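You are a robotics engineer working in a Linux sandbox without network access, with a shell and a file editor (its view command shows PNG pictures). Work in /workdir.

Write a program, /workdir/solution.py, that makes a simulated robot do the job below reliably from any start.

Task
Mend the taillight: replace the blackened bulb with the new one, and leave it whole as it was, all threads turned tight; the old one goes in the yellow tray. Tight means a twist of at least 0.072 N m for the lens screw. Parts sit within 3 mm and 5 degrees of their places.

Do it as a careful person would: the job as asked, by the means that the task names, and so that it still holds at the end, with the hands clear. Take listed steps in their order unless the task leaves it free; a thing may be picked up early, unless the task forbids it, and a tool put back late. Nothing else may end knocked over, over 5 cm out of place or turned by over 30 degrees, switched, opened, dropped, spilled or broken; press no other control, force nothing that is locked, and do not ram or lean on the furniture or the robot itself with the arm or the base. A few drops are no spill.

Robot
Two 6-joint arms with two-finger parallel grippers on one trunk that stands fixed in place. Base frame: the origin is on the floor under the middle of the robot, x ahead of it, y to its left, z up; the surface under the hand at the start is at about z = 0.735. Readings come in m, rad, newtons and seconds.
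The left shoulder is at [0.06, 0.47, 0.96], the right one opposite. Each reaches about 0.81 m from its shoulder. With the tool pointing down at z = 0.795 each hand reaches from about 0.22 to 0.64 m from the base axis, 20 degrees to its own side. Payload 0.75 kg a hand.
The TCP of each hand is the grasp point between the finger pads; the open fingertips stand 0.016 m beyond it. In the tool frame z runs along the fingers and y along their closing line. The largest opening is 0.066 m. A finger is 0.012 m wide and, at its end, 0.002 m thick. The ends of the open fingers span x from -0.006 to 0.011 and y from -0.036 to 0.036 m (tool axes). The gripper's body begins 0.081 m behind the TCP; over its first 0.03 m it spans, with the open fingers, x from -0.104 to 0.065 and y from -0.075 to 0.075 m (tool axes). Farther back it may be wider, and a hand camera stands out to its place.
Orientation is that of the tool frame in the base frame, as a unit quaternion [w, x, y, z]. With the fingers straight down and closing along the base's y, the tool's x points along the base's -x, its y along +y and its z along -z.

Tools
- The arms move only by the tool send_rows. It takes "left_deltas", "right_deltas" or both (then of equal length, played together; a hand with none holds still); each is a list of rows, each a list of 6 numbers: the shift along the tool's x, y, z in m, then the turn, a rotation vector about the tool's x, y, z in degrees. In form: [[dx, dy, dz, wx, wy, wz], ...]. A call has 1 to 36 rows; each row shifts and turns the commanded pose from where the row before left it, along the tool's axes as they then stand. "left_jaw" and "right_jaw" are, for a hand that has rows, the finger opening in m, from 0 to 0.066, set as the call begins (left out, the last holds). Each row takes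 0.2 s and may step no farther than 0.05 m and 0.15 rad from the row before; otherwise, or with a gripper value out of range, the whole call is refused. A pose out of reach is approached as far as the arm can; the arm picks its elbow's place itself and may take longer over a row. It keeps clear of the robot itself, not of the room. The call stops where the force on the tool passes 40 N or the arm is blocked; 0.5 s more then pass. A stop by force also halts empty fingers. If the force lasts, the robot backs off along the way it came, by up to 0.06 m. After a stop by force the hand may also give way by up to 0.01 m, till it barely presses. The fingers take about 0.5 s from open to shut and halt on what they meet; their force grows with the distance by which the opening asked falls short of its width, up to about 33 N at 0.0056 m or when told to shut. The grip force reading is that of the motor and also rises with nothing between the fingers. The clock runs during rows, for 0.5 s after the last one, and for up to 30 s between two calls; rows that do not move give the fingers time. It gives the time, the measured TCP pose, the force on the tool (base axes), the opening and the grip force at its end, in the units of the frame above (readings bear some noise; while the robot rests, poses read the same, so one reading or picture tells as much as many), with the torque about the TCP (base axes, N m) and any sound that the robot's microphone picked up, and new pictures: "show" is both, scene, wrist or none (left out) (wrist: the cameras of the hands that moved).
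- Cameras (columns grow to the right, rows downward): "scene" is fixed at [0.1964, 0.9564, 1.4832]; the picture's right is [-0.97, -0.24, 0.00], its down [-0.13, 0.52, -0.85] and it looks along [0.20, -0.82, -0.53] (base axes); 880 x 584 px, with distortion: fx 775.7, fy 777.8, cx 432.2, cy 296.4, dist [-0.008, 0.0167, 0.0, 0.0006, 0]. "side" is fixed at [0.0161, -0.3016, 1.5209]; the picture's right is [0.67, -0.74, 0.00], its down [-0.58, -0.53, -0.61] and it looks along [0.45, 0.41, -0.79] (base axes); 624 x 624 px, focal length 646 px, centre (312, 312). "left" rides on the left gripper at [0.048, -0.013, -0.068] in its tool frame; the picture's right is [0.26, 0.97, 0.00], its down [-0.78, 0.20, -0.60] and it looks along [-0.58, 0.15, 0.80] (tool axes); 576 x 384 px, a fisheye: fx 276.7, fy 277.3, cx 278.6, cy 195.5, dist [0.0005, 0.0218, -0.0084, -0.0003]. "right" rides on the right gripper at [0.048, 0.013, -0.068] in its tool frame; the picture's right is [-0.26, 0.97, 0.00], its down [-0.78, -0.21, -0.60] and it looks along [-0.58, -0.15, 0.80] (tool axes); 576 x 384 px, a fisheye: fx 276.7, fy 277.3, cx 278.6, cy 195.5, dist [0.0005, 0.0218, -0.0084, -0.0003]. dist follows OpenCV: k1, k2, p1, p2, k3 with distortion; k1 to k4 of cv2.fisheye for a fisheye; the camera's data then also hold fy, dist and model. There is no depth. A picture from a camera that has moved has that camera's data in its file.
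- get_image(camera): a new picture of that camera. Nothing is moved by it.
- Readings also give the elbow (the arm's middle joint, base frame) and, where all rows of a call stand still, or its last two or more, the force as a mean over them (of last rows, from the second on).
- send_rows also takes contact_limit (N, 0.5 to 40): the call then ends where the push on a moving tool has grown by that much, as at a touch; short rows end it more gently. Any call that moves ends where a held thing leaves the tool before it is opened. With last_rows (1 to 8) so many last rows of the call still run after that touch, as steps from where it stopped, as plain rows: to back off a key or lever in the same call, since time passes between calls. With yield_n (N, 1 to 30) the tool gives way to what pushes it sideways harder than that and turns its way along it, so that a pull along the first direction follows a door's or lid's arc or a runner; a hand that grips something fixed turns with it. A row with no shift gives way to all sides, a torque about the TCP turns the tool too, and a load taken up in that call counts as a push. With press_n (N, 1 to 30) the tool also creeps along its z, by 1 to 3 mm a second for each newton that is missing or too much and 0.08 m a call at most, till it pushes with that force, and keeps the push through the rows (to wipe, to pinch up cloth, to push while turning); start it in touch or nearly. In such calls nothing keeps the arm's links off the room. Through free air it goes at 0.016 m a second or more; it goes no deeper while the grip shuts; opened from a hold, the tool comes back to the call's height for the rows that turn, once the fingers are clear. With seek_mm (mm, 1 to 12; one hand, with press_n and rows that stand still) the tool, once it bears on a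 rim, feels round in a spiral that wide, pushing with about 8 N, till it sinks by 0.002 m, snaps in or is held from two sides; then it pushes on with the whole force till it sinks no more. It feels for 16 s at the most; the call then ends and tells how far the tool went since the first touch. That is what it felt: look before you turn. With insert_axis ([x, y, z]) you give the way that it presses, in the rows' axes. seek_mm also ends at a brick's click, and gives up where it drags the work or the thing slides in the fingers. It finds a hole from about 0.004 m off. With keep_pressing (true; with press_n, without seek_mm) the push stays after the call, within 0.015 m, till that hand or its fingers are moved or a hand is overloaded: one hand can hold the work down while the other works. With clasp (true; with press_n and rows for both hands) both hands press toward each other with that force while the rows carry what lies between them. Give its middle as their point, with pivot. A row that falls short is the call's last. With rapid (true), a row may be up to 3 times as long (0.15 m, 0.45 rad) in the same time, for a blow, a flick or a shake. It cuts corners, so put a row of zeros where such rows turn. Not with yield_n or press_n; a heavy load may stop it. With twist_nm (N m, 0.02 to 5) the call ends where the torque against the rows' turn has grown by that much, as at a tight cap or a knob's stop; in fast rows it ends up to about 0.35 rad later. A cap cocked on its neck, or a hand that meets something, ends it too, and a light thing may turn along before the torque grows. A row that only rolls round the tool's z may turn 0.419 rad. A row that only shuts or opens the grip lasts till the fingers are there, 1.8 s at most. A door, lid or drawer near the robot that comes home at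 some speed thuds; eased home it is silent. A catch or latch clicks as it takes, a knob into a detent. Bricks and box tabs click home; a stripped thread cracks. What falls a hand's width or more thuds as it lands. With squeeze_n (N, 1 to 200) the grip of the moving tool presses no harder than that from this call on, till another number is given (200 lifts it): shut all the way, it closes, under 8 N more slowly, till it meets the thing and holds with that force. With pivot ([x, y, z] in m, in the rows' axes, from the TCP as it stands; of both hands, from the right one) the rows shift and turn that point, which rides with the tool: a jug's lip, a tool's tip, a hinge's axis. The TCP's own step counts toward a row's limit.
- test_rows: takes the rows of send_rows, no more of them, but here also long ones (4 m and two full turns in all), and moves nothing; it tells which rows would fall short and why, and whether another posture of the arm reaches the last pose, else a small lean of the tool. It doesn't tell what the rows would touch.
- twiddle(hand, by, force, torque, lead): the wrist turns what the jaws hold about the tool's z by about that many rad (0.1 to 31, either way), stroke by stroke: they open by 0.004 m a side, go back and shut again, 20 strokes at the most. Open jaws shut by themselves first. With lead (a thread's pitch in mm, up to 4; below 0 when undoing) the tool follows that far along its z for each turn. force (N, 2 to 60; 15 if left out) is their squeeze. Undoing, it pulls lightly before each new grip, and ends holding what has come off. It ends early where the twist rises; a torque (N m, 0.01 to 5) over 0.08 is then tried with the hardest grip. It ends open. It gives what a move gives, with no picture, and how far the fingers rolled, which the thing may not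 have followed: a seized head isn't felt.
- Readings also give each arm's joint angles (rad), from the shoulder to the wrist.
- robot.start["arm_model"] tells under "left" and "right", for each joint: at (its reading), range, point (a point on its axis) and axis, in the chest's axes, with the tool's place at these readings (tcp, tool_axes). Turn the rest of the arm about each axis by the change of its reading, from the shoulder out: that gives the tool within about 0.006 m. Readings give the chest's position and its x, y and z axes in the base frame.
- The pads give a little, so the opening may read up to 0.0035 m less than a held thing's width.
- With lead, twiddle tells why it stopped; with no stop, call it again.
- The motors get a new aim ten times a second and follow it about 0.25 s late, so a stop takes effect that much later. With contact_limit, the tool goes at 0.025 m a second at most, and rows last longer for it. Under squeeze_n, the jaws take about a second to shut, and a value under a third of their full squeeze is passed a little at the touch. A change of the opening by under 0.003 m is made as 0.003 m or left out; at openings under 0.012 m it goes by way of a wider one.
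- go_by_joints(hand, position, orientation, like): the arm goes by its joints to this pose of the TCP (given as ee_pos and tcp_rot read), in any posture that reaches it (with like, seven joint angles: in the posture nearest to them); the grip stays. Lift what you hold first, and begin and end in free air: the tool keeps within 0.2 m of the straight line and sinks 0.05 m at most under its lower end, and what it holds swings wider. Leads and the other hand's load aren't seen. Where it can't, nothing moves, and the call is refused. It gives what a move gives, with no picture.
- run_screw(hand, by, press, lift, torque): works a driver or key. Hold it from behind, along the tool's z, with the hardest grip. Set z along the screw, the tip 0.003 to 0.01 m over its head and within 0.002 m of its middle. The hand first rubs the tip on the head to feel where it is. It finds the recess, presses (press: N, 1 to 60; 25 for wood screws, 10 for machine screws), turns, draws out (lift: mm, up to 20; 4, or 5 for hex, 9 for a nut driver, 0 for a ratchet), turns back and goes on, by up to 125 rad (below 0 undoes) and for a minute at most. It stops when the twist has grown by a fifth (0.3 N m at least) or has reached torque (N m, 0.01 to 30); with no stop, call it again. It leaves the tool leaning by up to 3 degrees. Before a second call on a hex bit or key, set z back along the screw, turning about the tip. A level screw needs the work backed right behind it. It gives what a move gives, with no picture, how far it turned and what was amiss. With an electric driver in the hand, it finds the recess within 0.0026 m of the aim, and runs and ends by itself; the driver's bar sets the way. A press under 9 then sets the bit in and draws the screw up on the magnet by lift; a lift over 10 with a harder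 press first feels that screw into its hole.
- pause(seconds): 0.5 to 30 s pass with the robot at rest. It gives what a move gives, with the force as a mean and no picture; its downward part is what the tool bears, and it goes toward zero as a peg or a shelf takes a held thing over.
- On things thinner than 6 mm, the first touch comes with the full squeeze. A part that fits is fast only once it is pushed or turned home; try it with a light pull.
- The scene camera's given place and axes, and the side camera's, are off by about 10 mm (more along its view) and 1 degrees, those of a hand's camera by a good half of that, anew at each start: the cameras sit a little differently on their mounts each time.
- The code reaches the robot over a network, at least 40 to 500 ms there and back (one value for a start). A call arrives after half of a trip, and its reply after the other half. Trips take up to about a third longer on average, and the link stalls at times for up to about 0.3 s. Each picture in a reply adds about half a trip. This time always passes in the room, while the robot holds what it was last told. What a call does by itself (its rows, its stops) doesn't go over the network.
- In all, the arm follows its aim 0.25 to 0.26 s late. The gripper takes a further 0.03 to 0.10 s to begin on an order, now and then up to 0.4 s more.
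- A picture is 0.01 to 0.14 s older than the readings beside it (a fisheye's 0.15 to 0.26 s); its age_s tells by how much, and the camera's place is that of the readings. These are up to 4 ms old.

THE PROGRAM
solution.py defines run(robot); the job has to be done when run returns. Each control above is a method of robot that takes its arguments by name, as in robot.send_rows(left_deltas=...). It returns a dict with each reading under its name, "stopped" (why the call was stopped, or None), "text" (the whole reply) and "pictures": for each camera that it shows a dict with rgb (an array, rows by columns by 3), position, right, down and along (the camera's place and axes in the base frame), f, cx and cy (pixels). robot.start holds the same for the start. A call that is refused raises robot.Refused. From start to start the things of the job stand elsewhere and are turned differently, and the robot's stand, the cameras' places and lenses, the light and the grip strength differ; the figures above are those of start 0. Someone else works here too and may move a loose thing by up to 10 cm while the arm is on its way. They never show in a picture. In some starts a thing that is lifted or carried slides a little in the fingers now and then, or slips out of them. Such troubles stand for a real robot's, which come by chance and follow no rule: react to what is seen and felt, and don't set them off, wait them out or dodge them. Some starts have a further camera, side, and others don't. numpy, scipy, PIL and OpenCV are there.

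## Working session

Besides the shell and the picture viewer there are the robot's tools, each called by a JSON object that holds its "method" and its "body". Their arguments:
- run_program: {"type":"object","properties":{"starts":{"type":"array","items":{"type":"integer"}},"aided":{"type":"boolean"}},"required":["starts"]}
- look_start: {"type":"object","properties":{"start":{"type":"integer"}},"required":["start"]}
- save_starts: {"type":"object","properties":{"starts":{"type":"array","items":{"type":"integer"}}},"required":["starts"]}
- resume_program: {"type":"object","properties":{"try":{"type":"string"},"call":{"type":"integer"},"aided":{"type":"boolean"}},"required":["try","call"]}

Start 0 reads:
clock: 0.0
left_ee_pos: [0.3232, 0.1418, 0.9908]
left_tcp_rot: [-0.005, 0.002, 1.0, 0.006]
left_ft_force: [0.0, -0.4, -0.4]
left_moment: [0.0, -0.01, 0.02]
left_finger_gap: 0.0659
left_grip_force: 0.1
left_joint angles: [0.894, 0.234, 0.0, 1.496, 0.0, 1.429, 0.89]
left_elbow: [0.1398, 0.371, 1.238]
right_ee_pos: [0.4208, -0.2531, 1.0254]
right_tcp_rot: [-0.007, -0.002, 1.0, -0.003]
right_ft_force: [1.1, 0.9, -0.2]
right_moment: [-0.04, -0.02, 0.02]
right_finger_gap: 0.0659
right_grip_force: 0.1
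right_joint angles: [0.541, 0.223, 0.0, 1.396, 0.002, 1.538, 0.536]
right_elbow: [0.167, -0.406, 1.239]
chest position: [-0.0001, 0.0001, 0.9601]
chest axes: [[1.0, -0.0002, 0.0], [0.0002, 1.0, 0.0], [0.0, 0.0, 1.0]]
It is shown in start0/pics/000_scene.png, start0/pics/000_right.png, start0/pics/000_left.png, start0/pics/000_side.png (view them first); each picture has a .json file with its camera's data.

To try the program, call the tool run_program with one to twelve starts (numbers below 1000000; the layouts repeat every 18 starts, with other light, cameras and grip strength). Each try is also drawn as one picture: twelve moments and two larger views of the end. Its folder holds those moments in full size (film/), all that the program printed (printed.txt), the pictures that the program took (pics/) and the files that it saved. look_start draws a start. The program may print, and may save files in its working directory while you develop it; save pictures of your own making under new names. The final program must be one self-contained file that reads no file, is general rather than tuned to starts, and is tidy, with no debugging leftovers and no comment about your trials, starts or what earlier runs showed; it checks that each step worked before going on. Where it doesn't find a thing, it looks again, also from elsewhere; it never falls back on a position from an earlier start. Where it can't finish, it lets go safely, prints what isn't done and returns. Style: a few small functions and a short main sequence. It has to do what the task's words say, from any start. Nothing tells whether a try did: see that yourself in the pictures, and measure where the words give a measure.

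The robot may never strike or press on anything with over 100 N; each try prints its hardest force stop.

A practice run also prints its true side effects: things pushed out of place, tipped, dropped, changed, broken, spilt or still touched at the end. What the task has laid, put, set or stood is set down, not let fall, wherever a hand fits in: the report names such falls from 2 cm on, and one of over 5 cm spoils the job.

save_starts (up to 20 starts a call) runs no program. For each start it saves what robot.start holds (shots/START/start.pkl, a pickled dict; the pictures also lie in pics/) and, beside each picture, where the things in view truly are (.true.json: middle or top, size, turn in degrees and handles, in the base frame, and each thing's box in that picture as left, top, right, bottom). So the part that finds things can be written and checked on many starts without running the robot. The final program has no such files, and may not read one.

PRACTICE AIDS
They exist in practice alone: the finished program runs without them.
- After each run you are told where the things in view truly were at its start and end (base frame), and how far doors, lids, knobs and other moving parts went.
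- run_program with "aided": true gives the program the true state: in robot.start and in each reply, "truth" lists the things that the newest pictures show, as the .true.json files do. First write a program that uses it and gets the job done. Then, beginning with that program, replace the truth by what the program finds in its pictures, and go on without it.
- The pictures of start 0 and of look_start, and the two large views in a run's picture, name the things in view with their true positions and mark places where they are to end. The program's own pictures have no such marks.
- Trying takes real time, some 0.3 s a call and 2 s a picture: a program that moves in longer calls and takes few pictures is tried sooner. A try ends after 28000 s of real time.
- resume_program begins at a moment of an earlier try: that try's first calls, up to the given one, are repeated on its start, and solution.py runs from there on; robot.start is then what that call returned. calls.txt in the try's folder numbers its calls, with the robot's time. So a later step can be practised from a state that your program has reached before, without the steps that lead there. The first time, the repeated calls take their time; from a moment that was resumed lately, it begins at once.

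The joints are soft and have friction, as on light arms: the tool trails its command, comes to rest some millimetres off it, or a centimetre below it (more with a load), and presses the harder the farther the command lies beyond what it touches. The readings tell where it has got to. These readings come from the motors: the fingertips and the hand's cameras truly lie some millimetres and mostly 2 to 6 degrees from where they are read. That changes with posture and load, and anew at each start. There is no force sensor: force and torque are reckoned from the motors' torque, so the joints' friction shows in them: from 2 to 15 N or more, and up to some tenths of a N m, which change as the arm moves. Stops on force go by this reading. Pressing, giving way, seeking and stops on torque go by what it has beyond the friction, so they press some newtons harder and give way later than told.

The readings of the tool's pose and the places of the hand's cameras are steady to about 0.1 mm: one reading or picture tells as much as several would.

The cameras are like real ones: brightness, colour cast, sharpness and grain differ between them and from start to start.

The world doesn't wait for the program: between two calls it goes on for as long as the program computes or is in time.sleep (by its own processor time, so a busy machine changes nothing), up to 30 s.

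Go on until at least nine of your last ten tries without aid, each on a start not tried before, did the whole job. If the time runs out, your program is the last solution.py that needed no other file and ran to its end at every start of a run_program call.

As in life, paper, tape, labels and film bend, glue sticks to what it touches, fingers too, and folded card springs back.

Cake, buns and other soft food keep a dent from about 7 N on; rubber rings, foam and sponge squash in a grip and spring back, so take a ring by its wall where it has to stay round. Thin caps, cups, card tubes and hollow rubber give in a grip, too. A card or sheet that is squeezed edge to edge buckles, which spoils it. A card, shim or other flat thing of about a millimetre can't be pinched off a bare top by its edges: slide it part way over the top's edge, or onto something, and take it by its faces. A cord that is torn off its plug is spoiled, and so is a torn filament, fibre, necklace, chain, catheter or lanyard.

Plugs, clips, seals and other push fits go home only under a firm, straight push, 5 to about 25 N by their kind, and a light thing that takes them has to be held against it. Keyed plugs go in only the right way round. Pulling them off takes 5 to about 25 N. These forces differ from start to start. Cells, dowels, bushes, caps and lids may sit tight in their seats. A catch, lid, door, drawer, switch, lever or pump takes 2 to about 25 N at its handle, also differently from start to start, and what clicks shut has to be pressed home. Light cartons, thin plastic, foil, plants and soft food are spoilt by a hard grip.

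```bash
cd /workdir; ls -laR . | head -50; for f in start0/pics/*.json; do echo $f; cat $f; echo; done; nproc; free -g; python3 -V
```

```text
.:
total 16
drwxr-xr-x  4 agent agent 4096 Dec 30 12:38 .
drwxr-xr-x 22 root  root  4096 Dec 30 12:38 ..
drwxr-xr-x  2 agent agent 4096 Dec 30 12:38 pics
drwxr-xr-x  3 agent agent 4096 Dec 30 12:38 start0

./pics:
total 8
drwxr-xr-x 2 agent agent 4096 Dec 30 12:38 .
drwxr-xr-x 4 agent agent 4096 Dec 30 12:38 ..

./start0:
total 12
drwxr-xr-x 3 agent agent 4096 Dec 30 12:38 .
drwxr-xr-x 4 agent agent 4096 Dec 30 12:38 ..
drwxr-xr-x 2 agent agent 4096 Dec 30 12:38 pics

./start0/pics:
total 1932
drwxr-xr-x 2 agent agent   4096 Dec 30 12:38 .
drwxr-xr-x 3 agent agent   4096 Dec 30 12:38 ..
-rw-r--r-- 1 agent agent    274 Jan  1  1970 000_left.json
-rw-r--r-- 1 agent agent 310621 Jan  1  1970 000_left.png
-rw-r--r-- 1 agent agent    275 Jan  1  1970 000_right.json
-rw-r--r-- 1 agent agent 318073 Jan  1  1970 000_right.png
-rw-r--r-- 1 agent agent    272 Jan  1  1970 000_scene.json
-rw-r--r-- 1 agent agent 802308 Jan  1  1970 000_scene.png
-rw-r--r-- 1 agent agent    199 Jan  1  1970 000_side.json
-rw-r--r-- 1 agent agent 517657 Jan  1  1970 000_side.png
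start0/pics/000_left.json
{"position": [0.2767, 0.128, 1.0597], "right": [-0.2519, 0.9677, 0.0155], "down": [0.7837, 0.1945, 0.5899], "along": [0.5678, 0.1608, -0.8073], "f": 276.7, "cx": 278.6, "cy": 195.5, "fy": 277.3, "dist": [0.0005, 0.0218, -0.0084, -0.0003], "model": "fisheye", "age_s": 0.218}
start0/pics/000_right.json
{"position": [0.3737, -0.24, 1.0937], "right": [0.2536, 0.9672, -0.0095], "down": [0.7854, -0.2001, 0.5858], "along": [0.5646, -0.156, -0.8105], "f": 276.7, "cx": 278.6, "cy": 195.5, "fy": 277.3, "dist": [0.0005, 0.0218, -0.0084, -0.0003], "model": "fisheye", "age_s": 0.235}
start0/pics/000_scene.json
{"position": [0.1964, 0.9564, 1.4832], "right": [-0.9709, -0.2396, 0.0], "down": [-0.1277, 0.5175, -0.8461], "along": [0.2027, -0.8215, -0.533], "f": 775.7, "cx": 432.2, "cy": 296.4, "fy": 777.8, "dist": [-0.008, 0.0167, 0.0, 0.0006, 0], "model": "radial", "age_s": 0.088}
start0/pics/000_side.json
{"position": [0.0161, -0.3016, 1.5209], "right": [0.6749, -0.7379, 0.0], "down": [-0.5832, -0.5334, -0.6127], "along": [0.4521, 0.4135, -0.7903], "f": 646.4, "cx": 312.0, "cy": 312.0, "age_s": 0.097}
2
               total        used        free      shared  buff/cache   available
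Mem:               3           0           3           0           0           3
Swap:              0           0           0
Python 3.13.15
```

View /workdir/start0/pics/000_scene.png

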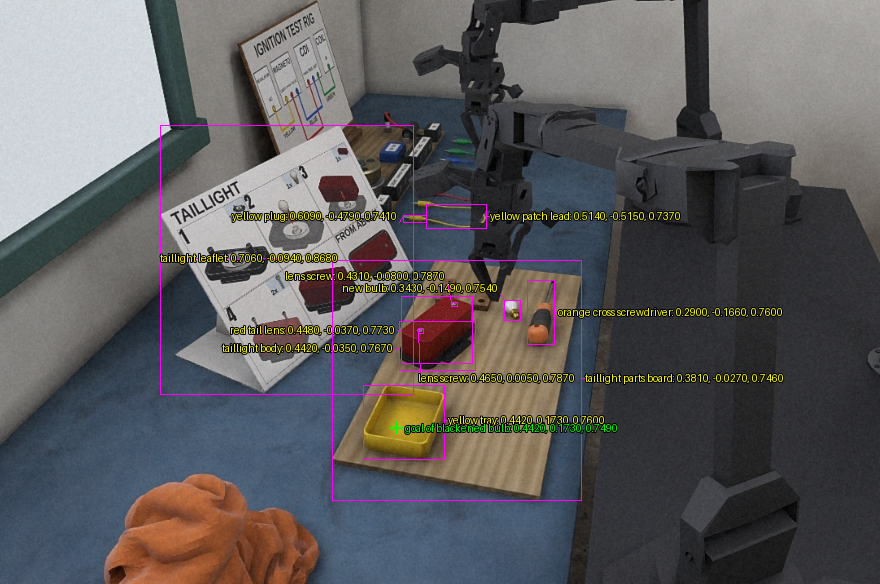

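View /workdir/start0/pics/000_right.png

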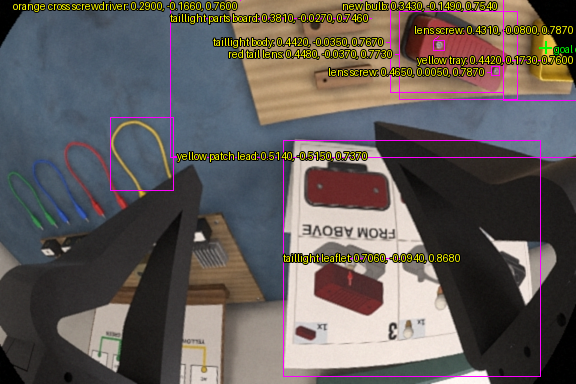

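View /workdir/start0/pics/000_left.png

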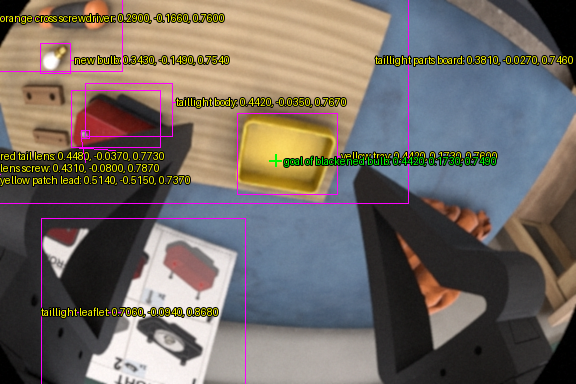

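View /workdir/start0/pics/000_side.png

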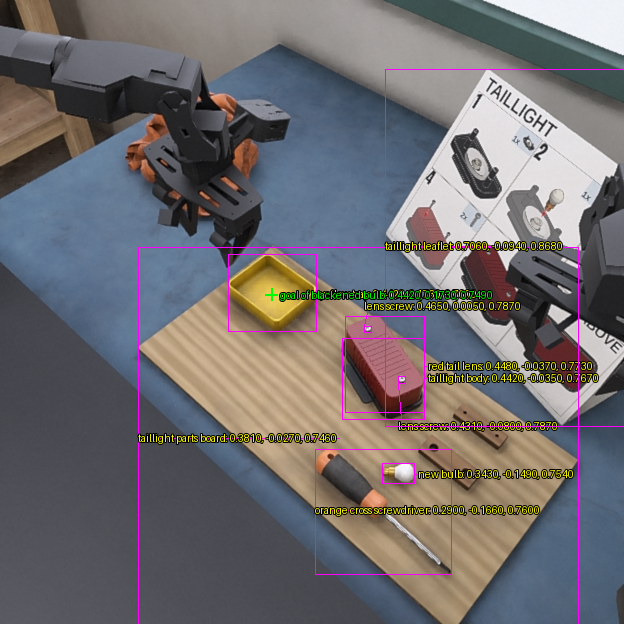

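{"method": "save_starts", "body": {"starts": [0,1,2,3,4,5,6,7,8,9,10,11,12,13,14,15,16,17]}}

```text
shots/0: start.pkl, pics/000_scene.true.json, pics/000_right.true.json, pics/000_left.true.json, pics/000_side.true.json
shots/1: start.pkl, pics/000_scene.true.json, pics/000_right.true.json, pics/000_left.true.json, pics/000_side.true.json
shots/2: start.pkl, pics/000_scene.true.json, pics/000_right.true.json, pics/000_left.true.json, pics/000_side.true.json
shots/3: start.pkl, pics/000_scene.true.json, pics/000_right.true.json, pics/000_left.true.json, pics/000_side.true.json
shots/4: start.pkl, pics/000_scene.true.json, pics/000_right.true.json, pics/000_left.true.json, pics/000_side.true.json
shots/5: start.pkl, pics/000_scene.true.json, pics/000_right.true.json, pics/000_left.true.json, pics/000_side.true.json
shots/6: start.pkl, pics/000_scene.true.json, pics/000_right.true.json, pics/000_left.true.json, pics/000_side.true.json
shots/7: start.pkl, pics/000_scene.true.json, pics/000_right.true.json, pics/000_left.true.json, pics/000_side.true.json
shots/8: start.pkl, pics/000_scene.true.json, pics/000_right.true.json, pics/000_left.true.json, pics/000_side.true.json
shots/9: start.pkl, pics/000_scene.true.json, pics/000_right.true.json, pics/000_left.true.json, pics/000_side.true.json
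shots/10: start.pkl, pics/000_scene.true.json, pics/000_right.true.json, pics/000_left.true.json, pics/000_side.true.json
shots/11: start.pkl, pics/000_scene.true.json, pics/000_right.true.json, pics/000_left.true.json, pics/000_side.true.json
shots/12: start.pkl, pics/000_scene.true.json, pics/000_right.true.json, pics/000_left.true.json, pics/000_side.true.json
shots/13: start.pkl, pics/000_scene.true.json, pics/000_right.true.json, pics/000_left.true.json, pics/000_side.true.json
shots/14: start.pkl, pics/000_scene.true.json, pics/000_right.true.json, pics/000_left.true.json, pics/000_side.true.json
shots/15: start.pkl, pics/000_scene.true.json, pics/000_right.true.json, pics/000_left.true.json, pics/000_side.true.json
shots/16: start.pkl, pics/000_scene.true.json, pics/000_right.true.json, pics/000_left.true.json, pics/000_side.true.json
shots/17: start.pkl, pics/000_scene.true.json, pics/000_right.true.json, pics/000_left.true.json, pics/000_side.true.json
```

```bash
cd /workdir; ls shots/0 shots/0/pics; cat shots/0/pics/000_side.true.json; echo; python3 -c "
import pickle
d=pickle.load(open('shots/0/start.pkl','rb'))
for k,v in d.items():
    if k=='pictures':
        for c,p in v.items(): print(c,{a:(b if a!='rgb' else b.shape) for a,b in p.items()})
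    else: print(k,':',v)
"; pip list 2>/dev/null
```

```text
shots/0:
pics
start.pkl

shots/0/pics:
000_left.json
000_left.png
000_left.true.json
000_right.json
000_right.png
000_right.true.json
000_scene.json
000_scene.png
000_scene.true.json
000_side.json
000_side.png
000_side.true.json
{"time_s": 0.0, "things": [{"name": "taillight body", "centre": [0.442, -0.035, 0.767], "size": [0.14, 0.079, 0.044], "yaw": -112.0, "tilt": 0, "foot_top_z": [0.745, 0.789], "box": [342, 338, 424, 419]}, {"name": "red tail lens", "centre": [0.448, -0.037, 0.773], "size": [0.13, 0.056, 0.043], "yaw": -112.0, "tilt": 0, "foot_top_z": [0.752, 0.795], "box": [345, 316, 424, 412]}, {"name": "new bulb", "centre": [0.343, -0.149, 0.754], "size": [0.023, 0.023, 0.039], "yaw": 124.0, "tilt": 78, "foot_top_z": [0.739, 0.77], "box": [382, 463, 414, 483]}, {"name": "lens screw", "centre": [0.465, 0.005, 0.787], "size": [0.009, 0.009, 0.024], "yaw": -112.0, "tilt": 0, "foot_top_z": [0.775, 0.799], "box": [364, 326, 371, 332]}, {"name": "lens screw", "centre": [0.431, -0.08, 0.787], "size": [0.009, 0.009, 0.024], "yaw": -112.0, "tilt": 0, "foot_top_z": [0.775, 0.799], "box": [398, 376, 405, 383]}, {"name": "yellow tray", "top": [0.442, 0.173, 0.749], "size": [0.104, 0.084], "yaw": -90.0}, {"name": "yellow tray", "centre": [0.442, 0.173, 0.76], "size": [0.11, 0.09, 0.03], "yaw": -90.0, "tilt": 0, "foot_top_z": [0.745, 0.775], "box": [228, 254, 316, 331]}, {"name": "taillight parts board", "centre": [0.381, -0.027, 0.746], "size": [0.56, 0.28, 0.022], "yaw": -90.0, "tilt": 0, "foot_top_z": [0.735, 0.757], "box": [138, 247, 578, 624]}, {"name": "orange cross screwdriver", "centre": [0.29, -0.166, 0.76], "size": [0.204, 0.034, 0.031], "yaw": -90.0, "tilt": 0, "foot_top_z": [0.745, 0.776], "handles": [[0.29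, -0.11, 0.76]], "box": [315, 449, 451, 574]}, {"name": "taillight leaflet", "centre": [0.706, -0.094, 0.868], "size": [0.42, 0.193, 0.265], "yaw": -107.0, "tilt": 0, "foot_top_z": [0.735, 1.0], "box": [385, 69, 624, 426]}, {"name": "yellow patch lead", "centre": [0.514, -0.515, 0.737], "corners": [[0.584, -0.551, 0.741], [0.584, -0.479, 0.741], [0.473, -0.483, 0.737], [0.479, -0.552, 0.737]], "top_z": 0.741}, {"name": "yellow plug", "centre": [0.609, -0.479, 0.741], "size": [0.012, 0.012, 0.052], "yaw": -90.0, "tilt": 90, "foot_top_z": [0.735, 0.747]}]}
stopped : None
text : clock: 0.0
left_ee_pos: [0.3232, 0.1418, 0.9908]
left_tcp_rot: [-0.005, 0.002, 1.0, 0.006]
left_ft_force: [0.0, -0.4, -0.4]
left_moment: [0.0, -0.01, 0.02]
left_finger_gap: 0.0659
left_grip_force: 0.1
left_joint angles: [0.894, 0.234, 0.0, 1.496, 0.0, 1.429, 0.89]
left_elbow: [0.1398, 0.371, 1.238]
right_ee_pos: [0.4208, -0.2531, 1.0254]
right_tcp_rot: [-0.007, -0.002, 1.0, -0.003]
right_ft_force: [1.1, 0.9, -0.2]
right_moment: [-0.04, -0.02, 0.02]
right_finger_gap: 0.0659
right_grip_force: 0.1
right_joint angles: [0.541, 0.223, 0.0, 1.396, 0.002, 1.538, 0.536]
right_elbow: [0.167, -0.406, 1.239]
chest position: [-0.0001, 0.0001, 0.9601]
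chest axes: [[1.0, -0.0002, 0.0], [0.0002, 1.0, 0.0], [0.0, 0.0, 1.0]]
clock : 0.0
left_ee_pos : [0.3232, 0.1418, 0.9908]
left_tcp_rot : [-0.005, 0.002, 1.0, 0.006]
left_ft_force : [0.0, -0.4, -0.4]
left_moment : [0.0, -0.01, 0.02]
left_finger_gap : 0.0659
left_grip_force : 0.1
left_joint angles : [0.894, 0.234, 0.0, 1.496, 0.0, 1.429, 0.89]
left_elbow : [0.1398, 0.371, 1.238]
right_ee_pos : [0.4208, -0.2531, 1.0254]
right_tcp_rot : [-0.007, -0.002, 1.0, -0.003]
right_ft_force : [1.1, 0.9, -0.2]
right_moment : [-0.04, -0.02, 0.02]
right_finger_gap : 0.0659
right_grip_force : 0.1
right_joint angles : [0.541, 0.223, 0.0, 1.396, 0.002, 1.538, 0.536]
right_elbow : [0.167, -0.406, 1.239]
chest position : [-0.0001, 0.0001, 0.9601]
chest axes : [[1.0, -0.0002, 0.0], [0.0002, 1.0, 0.0], [0.0, 0.0, 1.0]]
scene {'position': array([0.1964, 0.9564, 1.4832]), 'right': array([-0.9709, -0.2396,  0.    ]), 'down': array([-0.1277,  0.5175, -0.8461]), 'along': array([ 0.2027, -0.8215, -0.533 ]), 'f': 775.7, 'cx': 432.2, 'cy': 296.4, 'fy': 777.8, 'dist': array([-0.008 ,  0.0167,  0.    ,  0.0006,  0.    ]), 'model': 'radial', 'age_s': 0.088, 'rgb': (584, 880, 3)}
right {'position': array([ 0.3737, -0.24  ,  1.0937]), 'right': array([ 0.2536,  0.9672, -0.0095]), 'down': array([ 0.7854, -0.2001,  0.5858]), 'along': array([ 0.5646, -0.156 , -0.8105]), 'f': 276.7, 'cx': 278.6, 'cy': 195.5, 'fy': 277.3, 'dist': array([ 0.0005,  0.0218, -0.0084, -0.0003]), 'model': 'fisheye', 'age_s': 0.235, 'rgb': (384, 576, 3)}
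left {'position': array([0.2767, 0.128 , 1.0597]), 'right': array([-0.2519,  0.9677,  0.0155]), 'down': array([0.7837, 0.1945, 0.5899]), 'along': array([ 0.5678,  0.1608, -0.8073]), 'f': 276.7, 'cx': 278.6, 'cy': 195.5, 'fy': 277.3, 'dist': array([ 0.0005,  0.0218, -0.0084, -0.0003]), 'model': 'fisheye', 'age_s': 0.218, 'rgb': (384, 576, 3)}
side {'position': array([ 0.0161, -0.3016,  1.5209]), 'right': array([ 0.6749, -0.7379,  0.    ]), 'down': array([-0.5832, -0.5334, -0.6127]), 'along': array([ 0.4521,  0.4135, -0.7903]), 'f': 646.4, 'cx': 312.0, 'cy': 312.0, 'age_s': 0.097, 'rgb': (624, 624, 3)}
arm_model : {'left': {'at': [0.89448, 0.23387, 0.00017, 1.4954, 0.0007, 1.42908, 0.88977], 'range': [[-3.05433, 3.05433], [-1.81514, 1.22173], [0.0, 0.0], [0.03491, 3.10669], [-3.05433, 3.05433], [-1.8326, 2.19911], [-3.05433, 3.05433]], 'point': [[0.06, 0.47, -0.0481], [0.06, 0.47, 0.0], [0.06, 0.47, 0.0], [0.1398, 0.3706, 0.278], [0.2634, 0.2166, 0.2465], [0.3252, 0.1396, 0.2307], [0.3241, 0.1409, 0.1259]], 'axis': [[0.0, 0.0, -1.0], [0.7798, 0.626, 0.0], [0.0, 0.0, 0.0], [0.7798, 0.626, 0.0], [-0.6181, 0.7701, 0.1579], [0.7798, 0.6261, -0.0008], [0.0111, -0.0126, 0.9999]], 'slides': [False, False, False, False, False, False, False], 'tcp': [0.3231, 0.1421, 0.0309], 'tool_axes': [[-0.9999, 0.0036, 0.0103], [0.0037, 0.9999, 0.0126], [-0.0103, 0.0126, -0.9999]]}, 'right': {'at': [0.54035, 0.22323, 0.0, 1.39557, 0.00262, 1.53851, 0.53651], 'range': [[-3.05433, 3.05433], [-1.81514, 1.22173], [0.0, 0.0], [0.03491, 3.10669], [-3.05433, 3.05433], [-1.8326, 2.19911], [-3.05433, 3.05433]], 'point': [[0.06, -0.47, -0.048], [0.06, -0.47, 0.0], [0.06, -0.47, 0.0], [0.1667, -0.406, 0.2794], [0.338, -0.3032, 0.2698], [0.4237, -0.2518, 0.265], [0.4222, -0.2524, 0.1603]], 'axis': [[0.0, 0.0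, 1.0], [-0.5144, 0.8575, 0.0], [0.0, 0.0, 0.0], [-0.5144, 0.8575, 0.0], [0.8566, 0.5138, -0.048], [-0.5143, 0.8576, 0.0026], [-0.0148, -0.0059, -0.9999]], 'slides': [False, False, False, False, False, False, False], 'tcp': [0.4208, -0.253, 0.0653], 'tool_axes': [[-0.9999, -0.0029, 0.014], [-0.003, 1.0, -0.0058], [-0.014, -0.0059, -0.9999]]}}
```

```bash
cd /workdir; python3 -c "
import json,glob,pickle
for s in range(18):
    d=pickle.load(open(f'shots/{s}/start.pkl','rb'))
    print('START',s,list(d['pictures']), d['left_ee_pos'], d['right_ee_pos'], d.get('chest position'))
    seen={}
    for f in glob.glob(f'shots/{s}/pics/*.true.json'):
        t=json.load(open(f))
        for x in (t if isinstance(t,list) else t.get('things',t)):
            seen[(x['name'],str(x.get('middle',x.get('top'))))]=x
    for k,x in sorted(seen.items()):
        print('  ',{a:b for a,b in x.items() if a!='box'})
" | head -120
```

```text
START 0 ['scene', 'right', 'left', 'side'] [0.3232, 0.1418, 0.9908] [0.4208, -0.2531, 1.0254] [-0.0001, 0.0001, 0.9601]
   {'name': 'lens screw', 'centre': [0.431, -0.08, 0.787], 'size': [0.009, 0.009, 0.024], 'yaw': -112.0, 'tilt': 0, 'foot_top_z': [0.775, 0.799]}
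   {'name': 'new bulb', 'centre': [0.343, -0.149, 0.754], 'size': [0.023, 0.023, 0.039], 'yaw': 124.0, 'tilt': 78, 'foot_top_z': [0.739, 0.77]}
   {'name': 'orange cross screwdriver', 'centre': [0.29, -0.166, 0.76], 'size': [0.204, 0.034, 0.031], 'yaw': -90.0, 'tilt': 0, 'foot_top_z': [0.745, 0.776], 'handles': [[0.29, -0.11, 0.76]]}
   {'name': 'red tail lens', 'centre': [0.448, -0.037, 0.773], 'size': [0.13, 0.056, 0.043], 'yaw': -112.0, 'tilt': 0, 'foot_top_z': [0.752, 0.795]}
   {'name': 'taillight body', 'centre': [0.442, -0.035, 0.767], 'size': [0.14, 0.079, 0.044], 'yaw': -112.0, 'tilt': 0, 'foot_top_z': [0.745, 0.789]}
   {'name': 'taillight leaflet', 'centre': [0.706, -0.094, 0.868], 'size': [0.42, 0.193, 0.265], 'yaw': -107.0, 'tilt': 0, 'foot_top_z': [0.735, 1.0]}
   {'name': 'taillight parts board', 'centre': [0.381, -0.027, 0.746], 'size': [0.56, 0.28, 0.022], 'yaw': -90.0, 'tilt': 0, 'foot_top_z': [0.735, 0.757]}
   {'name': 'yellow patch lead', 'centre': [0.514, -0.515, 0.737], 'corners': [[0.584, -0.551, 0.741], [0.584, -0.479, 0.741], [0.473, -0.483, 0.737], [0.479, -0.552, 0.737]], 'top_z': 0.741}
   {'name': 'yellow plug', 'centre': [0.609, -0.479, 0.741], 'size': [0.012, 0.012, 0.052], 'yaw': -90.0, 'tilt': 90, 'foot_top_z': [0.735, 0.747]}
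   {'name': 'yellow tray', 'centre': [0.442, 0.173, 0.76], 'size': [0.11, 0.09, 0.03], 'yaw': -90.0, 'tilt': 0, 'foot_top_z': [0.745, 0.775]}
   {'name': 'yellow tray', 'top': [0.442, 0.173, 0.749], 'size': [0.104, 0.084], 'yaw': -90.0}
START 1 ['scene', 'right', 'left', 'side'] [0.3765, 0.1784, 0.9935] [0.3359, -0.1064, 1.043] [-0.0, -0.0001, 0.9601]
   {'name': 'lens screw', 'centre': [0.423, 0.017, 0.787], 'size': [0.009, 0.009, 0.024], 'yaw': -76.0, 'tilt': 0, 'foot_top_z': [0.775, 0.799]}
   {'name': 'new bulb', 'centre': [0.348, -0.147, 0.754], 'size': [0.023, 0.023, 0.039], 'yaw': 75.0, 'tilt': 78, 'foot_top_z': [0.739, 0.77]}
   {'name': 'orange cross screwdriver', 'centre': [0.272, -0.118, 0.76], 'size': [0.204, 0.034, 0.031], 'yaw': -90.0, 'tilt': 0, 'foot_top_z': [0.745, 0.776], 'handles': [[0.273, -0.061, 0.76]]}
   {'name': 'orange work shirt', 'centre': [0.589, 0.495, 0.781], 'corners': [[0.684, 0.452, 0.743], [0.663, 0.551, 0.745], [0.495, 0.612, 0.744], [0.49, 0.391, 0.748]], 'top_z': 0.891, 'own_corners': [[0.549, 0.535, 0.737], [0.483, 0.46, 0.737], [0.605, 0.435, 0.736], [0.513, 0.601, 0.736]], 'lies_open': 0.12, 'neck': [0.59, 0.497, 0.737]}
   {'name': 'red tail lens', 'centre': [0.413, 0.061, 0.773], 'size': [0.13, 0.056, 0.043], 'yaw': -76.0, 'tilt': 0, 'foot_top_z': [0.752, 0.795]}
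   {'name': 'taillight body', 'centre': [0.406, 0.06, 0.767], 'size': [0.14, 0.079, 0.044], 'yaw': -76.0, 'tilt': 0, 'foot_top_z': [0.745, 0.789]}
   {'name': 'taillight leaflet', 'centre': [0.719, 0.061, 0.868], 'size': [0.42, 0.193, 0.265], 'yaw': -101.0, 'tilt': 0, 'foot_top_z': [0.735, 1.0]}
   {'name': 'taillight parts board', 'centre': [0.364, 0.022, 0.746], 'size': [0.56, 0.28, 0.022], 'yaw': -90.0, 'tilt': 0, 'foot_top_z': [0.735, 0.757]}
   {'name': 'yellow tray', 'centre': [0.425, 0.221, 0.76], 'size': [0.11, 0.09, 0.03], 'yaw': -90.0, 'tilt': 0, 'foot_top_z': [0.745, 0.775]}
   {'name': 'yellow tray', 'top': [0.425, 0.221, 0.749], 'size': [0.104, 0.084], 'yaw': -90.0}
START 2 ['scene', 'right', 'left', 'side'] [0.3752, 0.1818, 1.0078] [0.3456, -0.0688, 1.0231] [0.0001, -0.0, 0.96]
   {'name': 'lens screw', 'centre': [0.392, -0.001, 0.787], 'size': [0.009, 0.009, 0.024], 'yaw': -93.0, 'tilt': 0, 'foot_top_z': [0.775, 0.799]}
   {'name': 'new bulb', 'centre': [0.412, -0.094, 0.754], 'size': [0.023, 0.023, 0.039], 'yaw': 89.0, 'tilt': 78, 'foot_top_z': [0.735, 0.774]}
   {'name': 'orange cross screwdriver', 'centre': [0.245, -0.12, 0.76], 'size': [0.204, 0.034, 0.031], 'yaw': -90.0, 'tilt': 0, 'foot_top_z': [0.745, 0.776], 'handles': [[0.245, -0.064, 0.76]]}
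   {'name': 'red tail lens', 'centre': [0.394, 0.045, 0.773], 'size': [0.13, 0.056, 0.043], 'yaw': -93.0, 'tilt': 0, 'foot_top_z': [0.752, 0.795]}
   {'name': 'taillight body', 'centre': [0.388, 0.045, 0.767], 'size': [0.14, 0.079, 0.044], 'yaw': -93.0, 'tilt': 0, 'foot_top_z': [0.745, 0.789]}
   {'name': 'taillight leaflet', 'centre': [0.679, 0.027, 0.868], 'size': [0.42, 0.193, 0.265], 'yaw': -78.0, 'tilt': 0, 'foot_top_z': [0.735, 1.0]}
   {'name': 'taillight parts board', 'centre': [0.335, 0.02, 0.746], 'size': [0.56, 0.28, 0.022], 'yaw': -90.0, 'tilt': 0, 'foot_top_z': [0.735, 0.757]}
   {'name': 'yellow tray', 'centre': [0.395, 0.22, 0.76], 'size': [0.11, 0.09, 0.03], 'yaw': -90.0, 'tilt': 0, 'foot_top_z': [0.745, 0.775]}
   {'name': 'yellow tray', 'top': [0.395, 0.22, 0.749], 'size': [0.104, 0.084], 'yaw': -90.0}
START 3 ['scene', 'right', 'left', 'side'] [0.3506, 0.0265, 0.9894] [0.392, -0.3014, 1.0298] [-0.0, 0.0001, 0.96]
   {'name': 'lens screw', 'centre': [0.432, -0.151, 0.787], 'size': [0.009, 0.009, 0.024], 'yaw': -90.0, 'tilt': 0, 'foot_top_z': [0.775, 0.799]}
   {'name': 'new bulb', 'centre': [0.323, -0.318, 0.754], 'size': [0.023, 0.023, 0.039], 'yaw': -138.0, 'tilt': 78, 'foot_top_z': [0.739, 0.77]}
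   {'name': 'orange cross screwdriver', 'centre': [0.284, -0.284, 0.76], 'size': [0.204, 0.034, 0.031], 'yaw': -91.0, 'tilt': 0, 'foot_top_z': [0.745, 0.776], 'handles': [[0.285, -0.228, 0.76]]}
   {'name': 'orange work shirt', 'centre': [0.589, 0.345, 0.781], 'corners': [[0.684, 0.302, 0.743], [0.663, 0.401, 0.745], [0.495, 0.462, 0.744], [0.49, 0.241, 0.748]], 'top_z': 0.891, 'own_corners': [[0.549, 0.385, 0.737], [0.483, 0.31, 0.737], [0.605, 0.285, 0.736], [0.513, 0.451, 0.736]], 'lies_open': 0.12, 'neck': [0.59, 0.347, 0.737]}
   {'name': 'red tail lens', 'centre': [0.432, -0.105, 0.773], 'size': [0.13, 0.056, 0.043], 'yaw': -90.0, 'tilt': 0, 'foot_top_z': [0.752, 0.795]}
   {'name': 'taillight body', 'centre': [0.426, -0.105, 0.767], 'size': [0.14, 0.079, 0.044], 'yaw': -90.0, 'tilt': 0, 'foot_top_z': [0.745, 0.789]}
   {'name': 'taillight leaflet', 'centre': [0.693, -0.102, 0.868], 'size': [0.42, 0.193, 0.265], 'yaw': -84.0, 'tilt': 0, 'foot_top_z': [0.735, 1.0]}
   {'name': 'taillight parts board', 'centre': [0.376, -0.146, 0.746], 'size': [0.56, 0.28, 0.022], 'yaw': -91.0, 'tilt': 0, 'foot_top_z': [0.735, 0.757]}
   {'name': 'yellow tray', 'centre': [0.44, 0.052, 0.76], 'size': [0.11, 0.09, 0.03], 'yaw': -91.0, 'tilt': 0, 'foot_top_z': [0.745, 0.775]}
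   {'name': 'yellow tray', 'top': [0.44, 0.052, 0.749], 'size': [0.104, 0.084], 'yaw': -91.0}
START 4 ['scene', 'right', 'left', 'side'] [0.3389, 0.0974, 1.0168] [0.383, -0.1631, 0.9804] [0.0, -0.0001, 0.9602]
   {'name': 'lens screw', 'centre': [0.409, -0.069, 0.787], 'size': [0.009, 0.009, 0.024], 'yaw': -68.0, 'tilt': 0, 'foot_top_z': [0.775, 0.799]}
   {'name': 'new bulb', 'centre': [0.359, -0.168, 0.754], 'size': [0.023, 0.023, 0.039], 'yaw': -135.0, 'tilt': 78, 'foot_top_z': [0.739, 0.77]}
   {'name': 'orange cross screwdriver', 'centre': [0.263, -0.21, 0.76], 'size': [0.204, 0.034, 0.031], 'yaw': -90.0, 'tilt': 0, 'foot_top_z': [0.745, 0.776], 'handles': [[0.263, -0.153, 0.76]]}
   {'name': 'red tail lens', 'centre': [0.391, -0.026, 0.773], 'size': [0.13, 0.056, 0.043], 'yaw': -68.0, 'tilt': 0, 'foot_top_z': [0.752, 0.795]}
   {'name': 'taillight body', 'centre': [0.385, -0.029, 0.767], 'size': [0.14, 0.079, 0.044], 'yaw': -68.0, 'tilt': 0, 'foot_top_z': [0.745, 0.789]}
   {'name': 'taillight leaflet', 'centre': [0.685, -0.028, 0.868], 'size': [0.42, 0.193, 0.265], 'yaw': -104.0, 'tilt': 0, 'foot_top_z': [0.735, 1.0]}
   {'name': 'taillight parts board', 'centre': [0.354, -0.07, 0.746], 'size': [0.56, 0.28, 0.022], 'yaw': -90.0, 'tilt': 0, 'foot_top_z': [0.735, 0.757]}
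   {'name': 'yellow tray', 'centre': [0.414, 0.129, 0.76], 'size': [0.11, 0.09, 0.03], 'yaw': -90.0, 'tilt': 0, 'foot_top_z': [0.745, 0.775]}
   {'name': 'yellow tray', 'top': [0.414, 0.129, 0.749], 'size': [0.104, 0.084], 'yaw': -90.0}
START 5 ['scene', 'right', 'left', 'side'] [0.3332, 0.117, 1.0097] [0.3494, -0.2281, 1.0403] [-0.0002, 0.0001, 0.9601]
   {'name': 'lens screw', 'centre': [0.334, -0.085, 0.787], 'size': [0.009, 0.009, 0.024], 'yaw': -74.0, 'tilt': 0, 'foot_top_z': [0.775, 0.799]}
   {'name': 'new bulb', 'centre': [0.467, -0.231, 0.759], 'size': [0.023, 0.023, 0.039], 'yaw': -157.0, 'tilt': 105, 'foot_top_z': [0.742, 0.775]}
   {'name': 'orange cross screwdriver', 'centre': [0.313, -0.253, 0.76], 'size': [0.204, 0.034, 0.031], 'yaw': -84.0, 'tilt': 0, 'foot_top_z': [0.745, 0.776], 'handles': [[0.307, -0.197, 0.76]]}
   {'name': 'orange work shirt', 'centre': [0.589, 0.395, 0.781], 'corners': [[0.684, 0.352, 0.743], [0.663, 0.451, 0.745], [0.495, 0.512, 0.744], [0.49, 0.291, 0.748]], 'top_z': 0.891, 'own_corners': [[0.549, 0.435, 0.737], [0.483, 0.36, 0.737], [0.605, 0.335, 0.736], [0.513, 0.501, 0.736]], 'lies_open': 0.12, 'neck': [0.59, 0.397, 0.737]}
   {'name': 'red tail lens', 'centre': [0.322, -0.041, 0.773], 'size': [0.13, 0.056, 0.043], 'yaw': -74.0, 'tilt': 0, 'foot_top_z': [0.752, 0.795]}
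   {'name': 'taillight body', 'centre': [0.315, -0.043, 0.767], 'size': [0.14, 0.079, 0.044], 'yaw': -74.0, 'tilt': 0, 'foot_top_z': [0.745, 0.789]}
   {'name': 'taillight leaflet', 'centre': [0.723, -0.157, 0.868], 'size': [0.42, 0.193, 0.265], 'yaw': -82.0, 'tilt': 0, 'foot_top_z': [0.735, 1.0]}
   {'name': 'taillight parts board', 'centre': [0.389, -0.105, 0.746], 'size': [0.56, 0.28, 0.022], 'yaw': -84.0, 'tilt': 0, 'foot_top_z': [0.735, 0.757]}
   {'name': 'yellow tray', 'centre': [0.43, 0.099, 0.76], 'size': [0.11, 0.09, 0.03], 'yaw': -84.0, 'tilt': 0, 'foot_top_z': [0.745, 0.775]}
   {'name': 'yellow tray', 'top': [0.43, 0.099, 0.749], 'size': [0.104, 0.084], 'yaw': -84.0}
START 6 ['scene', 'right', 'left', 'side'] [0.3209, 0.1484, 1.0651] [0.3295, -0.1247, 1.0011] [-0.0001, -0.0001, 0.96]
   {'name': 'lens screw', 'centre': [0.347, -0.06, 0.787], 'size': [0.009, 0.009, 0.024], 'yaw': -103.0, 'tilt': 0, 'foot_top_z': [0.775, 0.799]}
   {'name': 'new bulb', 'centre': [0.322, -0.201, 0.754], 'size': [0.023, 0.023, 0.039], 'yaw': -106.0, 'tilt': 78, 'foot_top_z': [0.739, 0.77]}
   {'name': 'orange cross screwdriver', 'centre': [0.26, -0.208, 0.76], 'size': [0.204, 0.034, 0.031], 'yaw': -85.0, 'tilt': 0, 'foot_top_z': [0.745, 0.776], 'handles': [[0.254, -0.151, 0.76]]}
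   {'name': 'red tail lens', 'centre': [0.358, -0.015, 0.773], 'size': [0.13, 0.056, 0.043], 'yaw': -103.0, 'tilt': 0, 'foot_top_z': [0.752, 0.795]}
   {'name': 'taillight body', 'centre': [0.351, -0.014, 0.767], 'size': [0.14, 0.079, 0.044], 'yaw': -103.0, 'tilt': 0, 'foot_top_z': [0.745, 0.789]}
   {'name': 'taillight leaflet', 'centre': [0.669, -0.072, 0.868], 'size': [0.42, 0.193, 0.265], 'yaw': -107.0, 'tilt': 0, 'foot_top_z': [0.735, 1.0]}
   {'name': 'taillight parts board', 'centre': [0.337, -0.06, 0.746], 'size': [0.56, 0.28, 0.022], 'yaw': -85.0, 'tilt': 0, 'foot_top_z': [0.735, 0.757]}
   {'name': 'yellow tray', 'centre': [0.379, 0.145, 0.76], 'size': [0.11, 0.09, 0.03], 'yaw': -85.0, 'tilt': 0, 'foot_top_z': [0.745, 0.775]}
   {'name': 'yellow tray', 'top': [0.379, 0.145, 0.749], 'size': [0.104, 0.084], 'yaw': -85.0}
START 7 ['scene', 'right', 'left', 'side'] [0.2747, 0.0887, 1.0828] [0.4043, -0.3019, 1.0295] [-0.0, -0.0002, 0.96]
   {'name': 'lens screw', 'centre': [0.393, -0.118, 0.787], 'size': [0.009, 0.009, 0.024], 'yaw': -125.0, 'tilt': 0, 'foot_top_z': [0.775, 0.799]}
   {'name': 'new bulb', 'centre': [0.434, -0.193, 0.754], 'size': [0.023, 0.023, 0.039], 'yaw': -108.0, 'tilt': 78, 'foot_top_z': [0.739, 0.77]}
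   {'name': 'orange cross screwdriver', 'centre': [0.298, -0.214, 0.76], 'size': [0.204, 0.034, 0.031], 'yaw': -86.0, 'tilt': 0, 'foot_top_z': [0.745, 0.776], 'handles': [[0.295, -0.158, 0.76]]}
   {'name': 'red tail lens', 'centre': [0.419, -0.08, 0.773], 'size': [0.13, 0.056, 0.043], 'yaw': -125.0, 'tilt': 0, 'foot_top_z': [0.752, 0.795]}
   {'name': 'taillight body', 'centre': [0.414, -0.076, 0.767], 'size': [0.14, 0.079, 0.044], 'yaw': -125.0, 'tilt': 0, 'foot_top_z': [0.745, 0.789]}
   {'name': 'taillight parts board', 'centre': [0.379, -0.069, 0.746], 'size': [0.56, 0.28, 0.022], 'yaw': -86.0, 'tilt': 0, 'foot_top_z': [0.735, 0.757]}
   {'name': 'yellow patch lead', 'centre': [0.514, -0.515, 0.737], 'corners': [[0.584, -0.551, 0.741], [0.584, -0.479, 0.741], [0.473, -0.483, 0.737], [0.479, -0.552, 0.737]], 'top_z': 0.741}
   {'name': 'yellow plug', 'centre': [0.609, -0.551, 0.741], 'size': [0.012, 0.012, 0.052], 'yaw': -90.0, 'tilt': 90, 'foot_top_z': [0.735, 0.747]}
   {'name': 'yellow tray', 'centre': [0.427, 0.134, 0.76], 'size': [0.11, 0.09, 0.03], 'yaw': -86.0, 'tilt': 0, 'foot_top_z': [0.745, 0.775]}
   {'name': 'yellow tray', 'top': [0.427, 0.134, 0.749], 'size': [0.104, 0.084], 'yaw': -86.0}
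START 8 ['scene', 'right', 'left', 'side'] [0.326, 0.1355, 1.0242] [0.3803, -0.1698, 0.9895] [0.0001, -0.0001, 0.96]
   {'name': 'lens screw', 'centre': [0.427, -0.073, 0.787], 'size': [0.009, 0.009, 0.024], 'yaw': -70.0, 'tilt': 0, 'foot_top_z': [0.775, 0.799]}
   {'name': 'new bulb', 'centre': [0.449, -0.236, 0.754], 'size': [0.023, 0.023, 0.039], 'yaw': 162.0, 'tilt': 78, 'foot_top_z': [0.739, 0.77]}
   {'name': 'orange cross screwdriver', 'centre': [0.301, -0.207, 0.76], 'size': [0.204, 0.034, 0.031], 'yaw': -86.0, 'tilt': 0, 'foot_top_z': [0.745, 0.776], 'handles': [[0.298, -0.15, 0.76]]}
   {'name': 'red tail lens', 'centre': [0.411, -0.03, 0.773], 'size': [0.13, 0.056, 0.043], 'yaw': -70.0, 'tilt': 0, 'foot_top_z': [0.752, 0.795]}
   {'name': 'taillight body', 'centre': [0.405, -0.033, 0.767], 'size': [0.14, 0.079, 0.044], 'yaw': -70.0, 'tilt': 0, 'foot_top_z': [0.745, 0.789]}
   {'name': 'taillight leaflet', 'centre': [0.707, -0.113, 0.868], 'size': [0.42, 0.193, 0.265], 'yaw': -85.0, 'tilt': 0, 'foot_top_z': [0.735, 1.0]}
   {'name': 'taillight parts board', 'centre': [0.382, -0.062, 0.746], 'size': [0.56, 0.28, 0.022], 'yaw': -86.0, 'tilt': 0, 'foot_top_z': [0.735, 0.757]}
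   {'name': 'yellow tray', 'centre': [0.43, 0.142, 0.76], 'size': [0.11, 0.09, 0.03], 'yaw': -86.0, 'tilt': 0, 'foot_top_z': [0.745, 0.775]}
   {'name': 'yellow tray', 'top': [0.43, 0.142, 0.749], 'size': [0.104, 0.084], 'yaw': -86.0}
START 9 ['scene', 'right', 'left', 'side'] [0.3384, 0.0984, 1.0023] [0.433, -0.2576, 0.9864] [-0.0001, -0.0, 0.96]
   {'name': 'lens screw', 'centre': [0.404, -0.093, 0.787], 'size': [0.009, 0.009, 0.024], 'yaw': -87.0, 'tilt': 0, 'foot_top_z': [0.775, 0.799]}
   {'name': 'new bulb', 'centre': [0.444, -0.183, 0.754], 'size': [0.023, 0.023, 0.039], 'yaw': -88.0, 'tilt': 78, 'foot_top_z': [0.739, 0.77]}
   {'name': 'orange cross screwdriver', 'centre': [0.237, -0.226, 0.76], 'size': [0.204, 0.034, 0.031], 'yaw': -90.0, 'tilt': 0, 'foot_top_z': [0.745, 0.776], 'handles': [[0.238, -0.169, 0.76]]}
   {'name': 'red tail lens', 'centre': [0.402, -0.047, 0.773], 'size': [0.13, 0.056, 0.043], 'yaw': -87.0, 'tilt': 0, 'foot_top_z': [0.752, 0.795]}
   {'name': 'taillight body', 'centre': [0.395, -0.048, 0.767], 'size': [0.14, 0.079, 0.044], 'yaw': -87.0, 'tilt': 0, 'foot_top_z': [0.745, 0.789]}
   {'name': 'taillight leaflet', 'centre': [0.68, -0.001, 0.868], 'size': [0.42, 0.193, 0.265], 'yaw': -90.0, 'tilt': 0, 'foot_top_z': [0.735, 1.0]}
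   {'name': 'taillight parts board', 'centre': [0.329, -0.087, 0.746], 'size': [0.56, 0.28, 0.022], 'yaw': -90.0, 'tilt': 0, 'foot_top_z': [0.735, 0.757]}
   {'name': 'yellow patch lead', 'centre': [0.464, -0.565, 0.737], 'corners': [[0.534, -0.601, 0.741], [0.534, -0.529, 0.741], [0.423, -0.533, 0.737], [0.43, -0.602, 0.737]], 'top_z': 0.741}
   {'name': 'yellow plug', 'centre': [0.559, -0.601, 0.741], 'size': [0.012, 0.012, 0.052], 'yaw': -90.0, 'tilt': 90, 'foot_top_z': [0.735, 0.747]}
   {'name': 'yellow tray', 'centre': [0.39, 0.113, 0.76], 'size': [0.11, 0.09, 0.03], 'yaw': -90.0, 'tilt': 0, 'foot_top_z': [0.745, 0.775]}
   {'name': 'yellow tray', 'top': [0.39, 0.113, 0.749], 'size': [0.104, 0.084], 'yaw': -90.0}
START 10 ['scene', 'right', 'left', 'side'] [0.2732, 0.0933, 1.069] [0.2634, -0.1189, 1.074] [0.0, -0.0001, 0.9599]
   {'name': 'lens screw', 'centre': [0.398, -0.066, 0.787], 'size': [0.009, 0.009, 0.024], 'yaw': -95.0, 'tilt': 0, 'foot_top_z': [0.775, 0.799]}
   {'name': 'new bulb', 'centre': [0.314, -0.125, 0.754], 'size': [0.023, 0.023, 0.039], 'yaw': -45.0, 'tilt': 78, 'foot_top_z': [0.739, 0.77]}
   {'name': 'orange cross screwdriver', 'centre': [0.238, -0.142, 0.76], 'size': [0.204, 0.034, 0.031], 'yaw': -88.0, 'tilt': 0, 'foot_top_z': [0.745, 0.776], 'handles': [[0.236, -0.085, 0.76]]}
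   {'name': 'red tail lens', 'centre': [0.402, -0.02, 0.773], 'size': [0.13, 0.056, 0.043], 'yaw': -95.0, 'tilt': 0, 'foot_top_z': [0.752, 0.795]}
   {'name': 'taillight body', 'centre': [0.396, -0.02, 0.767], 'size': [0.14, 0.079, 0.044], 'yaw': -95.0, 'tilt': 0, 'foot_top_z': [0.745, 0.789]}
   {'name': 'taillight parts board', 'centre': [0.324, 0.001, 0.746], 'size': [0.56, 0.28, 0.022], 'yaw': -88.0, 'tilt': 0, 'foot_top_z': [0.735, 0.757]}
   {'name': 'yellow tray', 'centre': [0.378, 0.202, 0.76], 'size': [0.11, 0.09, 0.03], 'yaw': -88.0, 'tilt': 0, 'foot_top_z': [0.745, 0.775]}
   {'name': 'yellow tray', 'top': [0.378, 0.202, 0.749], 'size': [0.104, 0.084], 'yaw': -88.0}
START 11 ['scene', 'right', 'left', 'side'] [0.3263, 0.1343, 1.0134] [0.3651, -0.201, 1.0156] [0.0, -0.0001, 0.9601]
   {'name': 'lens screw', 'centre': [0.381, -0.063, 0.787], 'size': [0.009, 0.009, 0.024], 'yaw': -68.0, 'tilt': 0, 'foot_top_z': [0.775, 0.799]}
   {'name': 'new bulb', 'centre': [0.265, -0.055, 0.754], 'size': [0.023, 0.023, 0.039], 'yaw': -92.0, 'tilt': 78, 'foot_top_z': [0.739, 0.77]}Exception ignored on flushing sys.stdout:
BrokenPipeError: [Errno 32] Broken pipe
```

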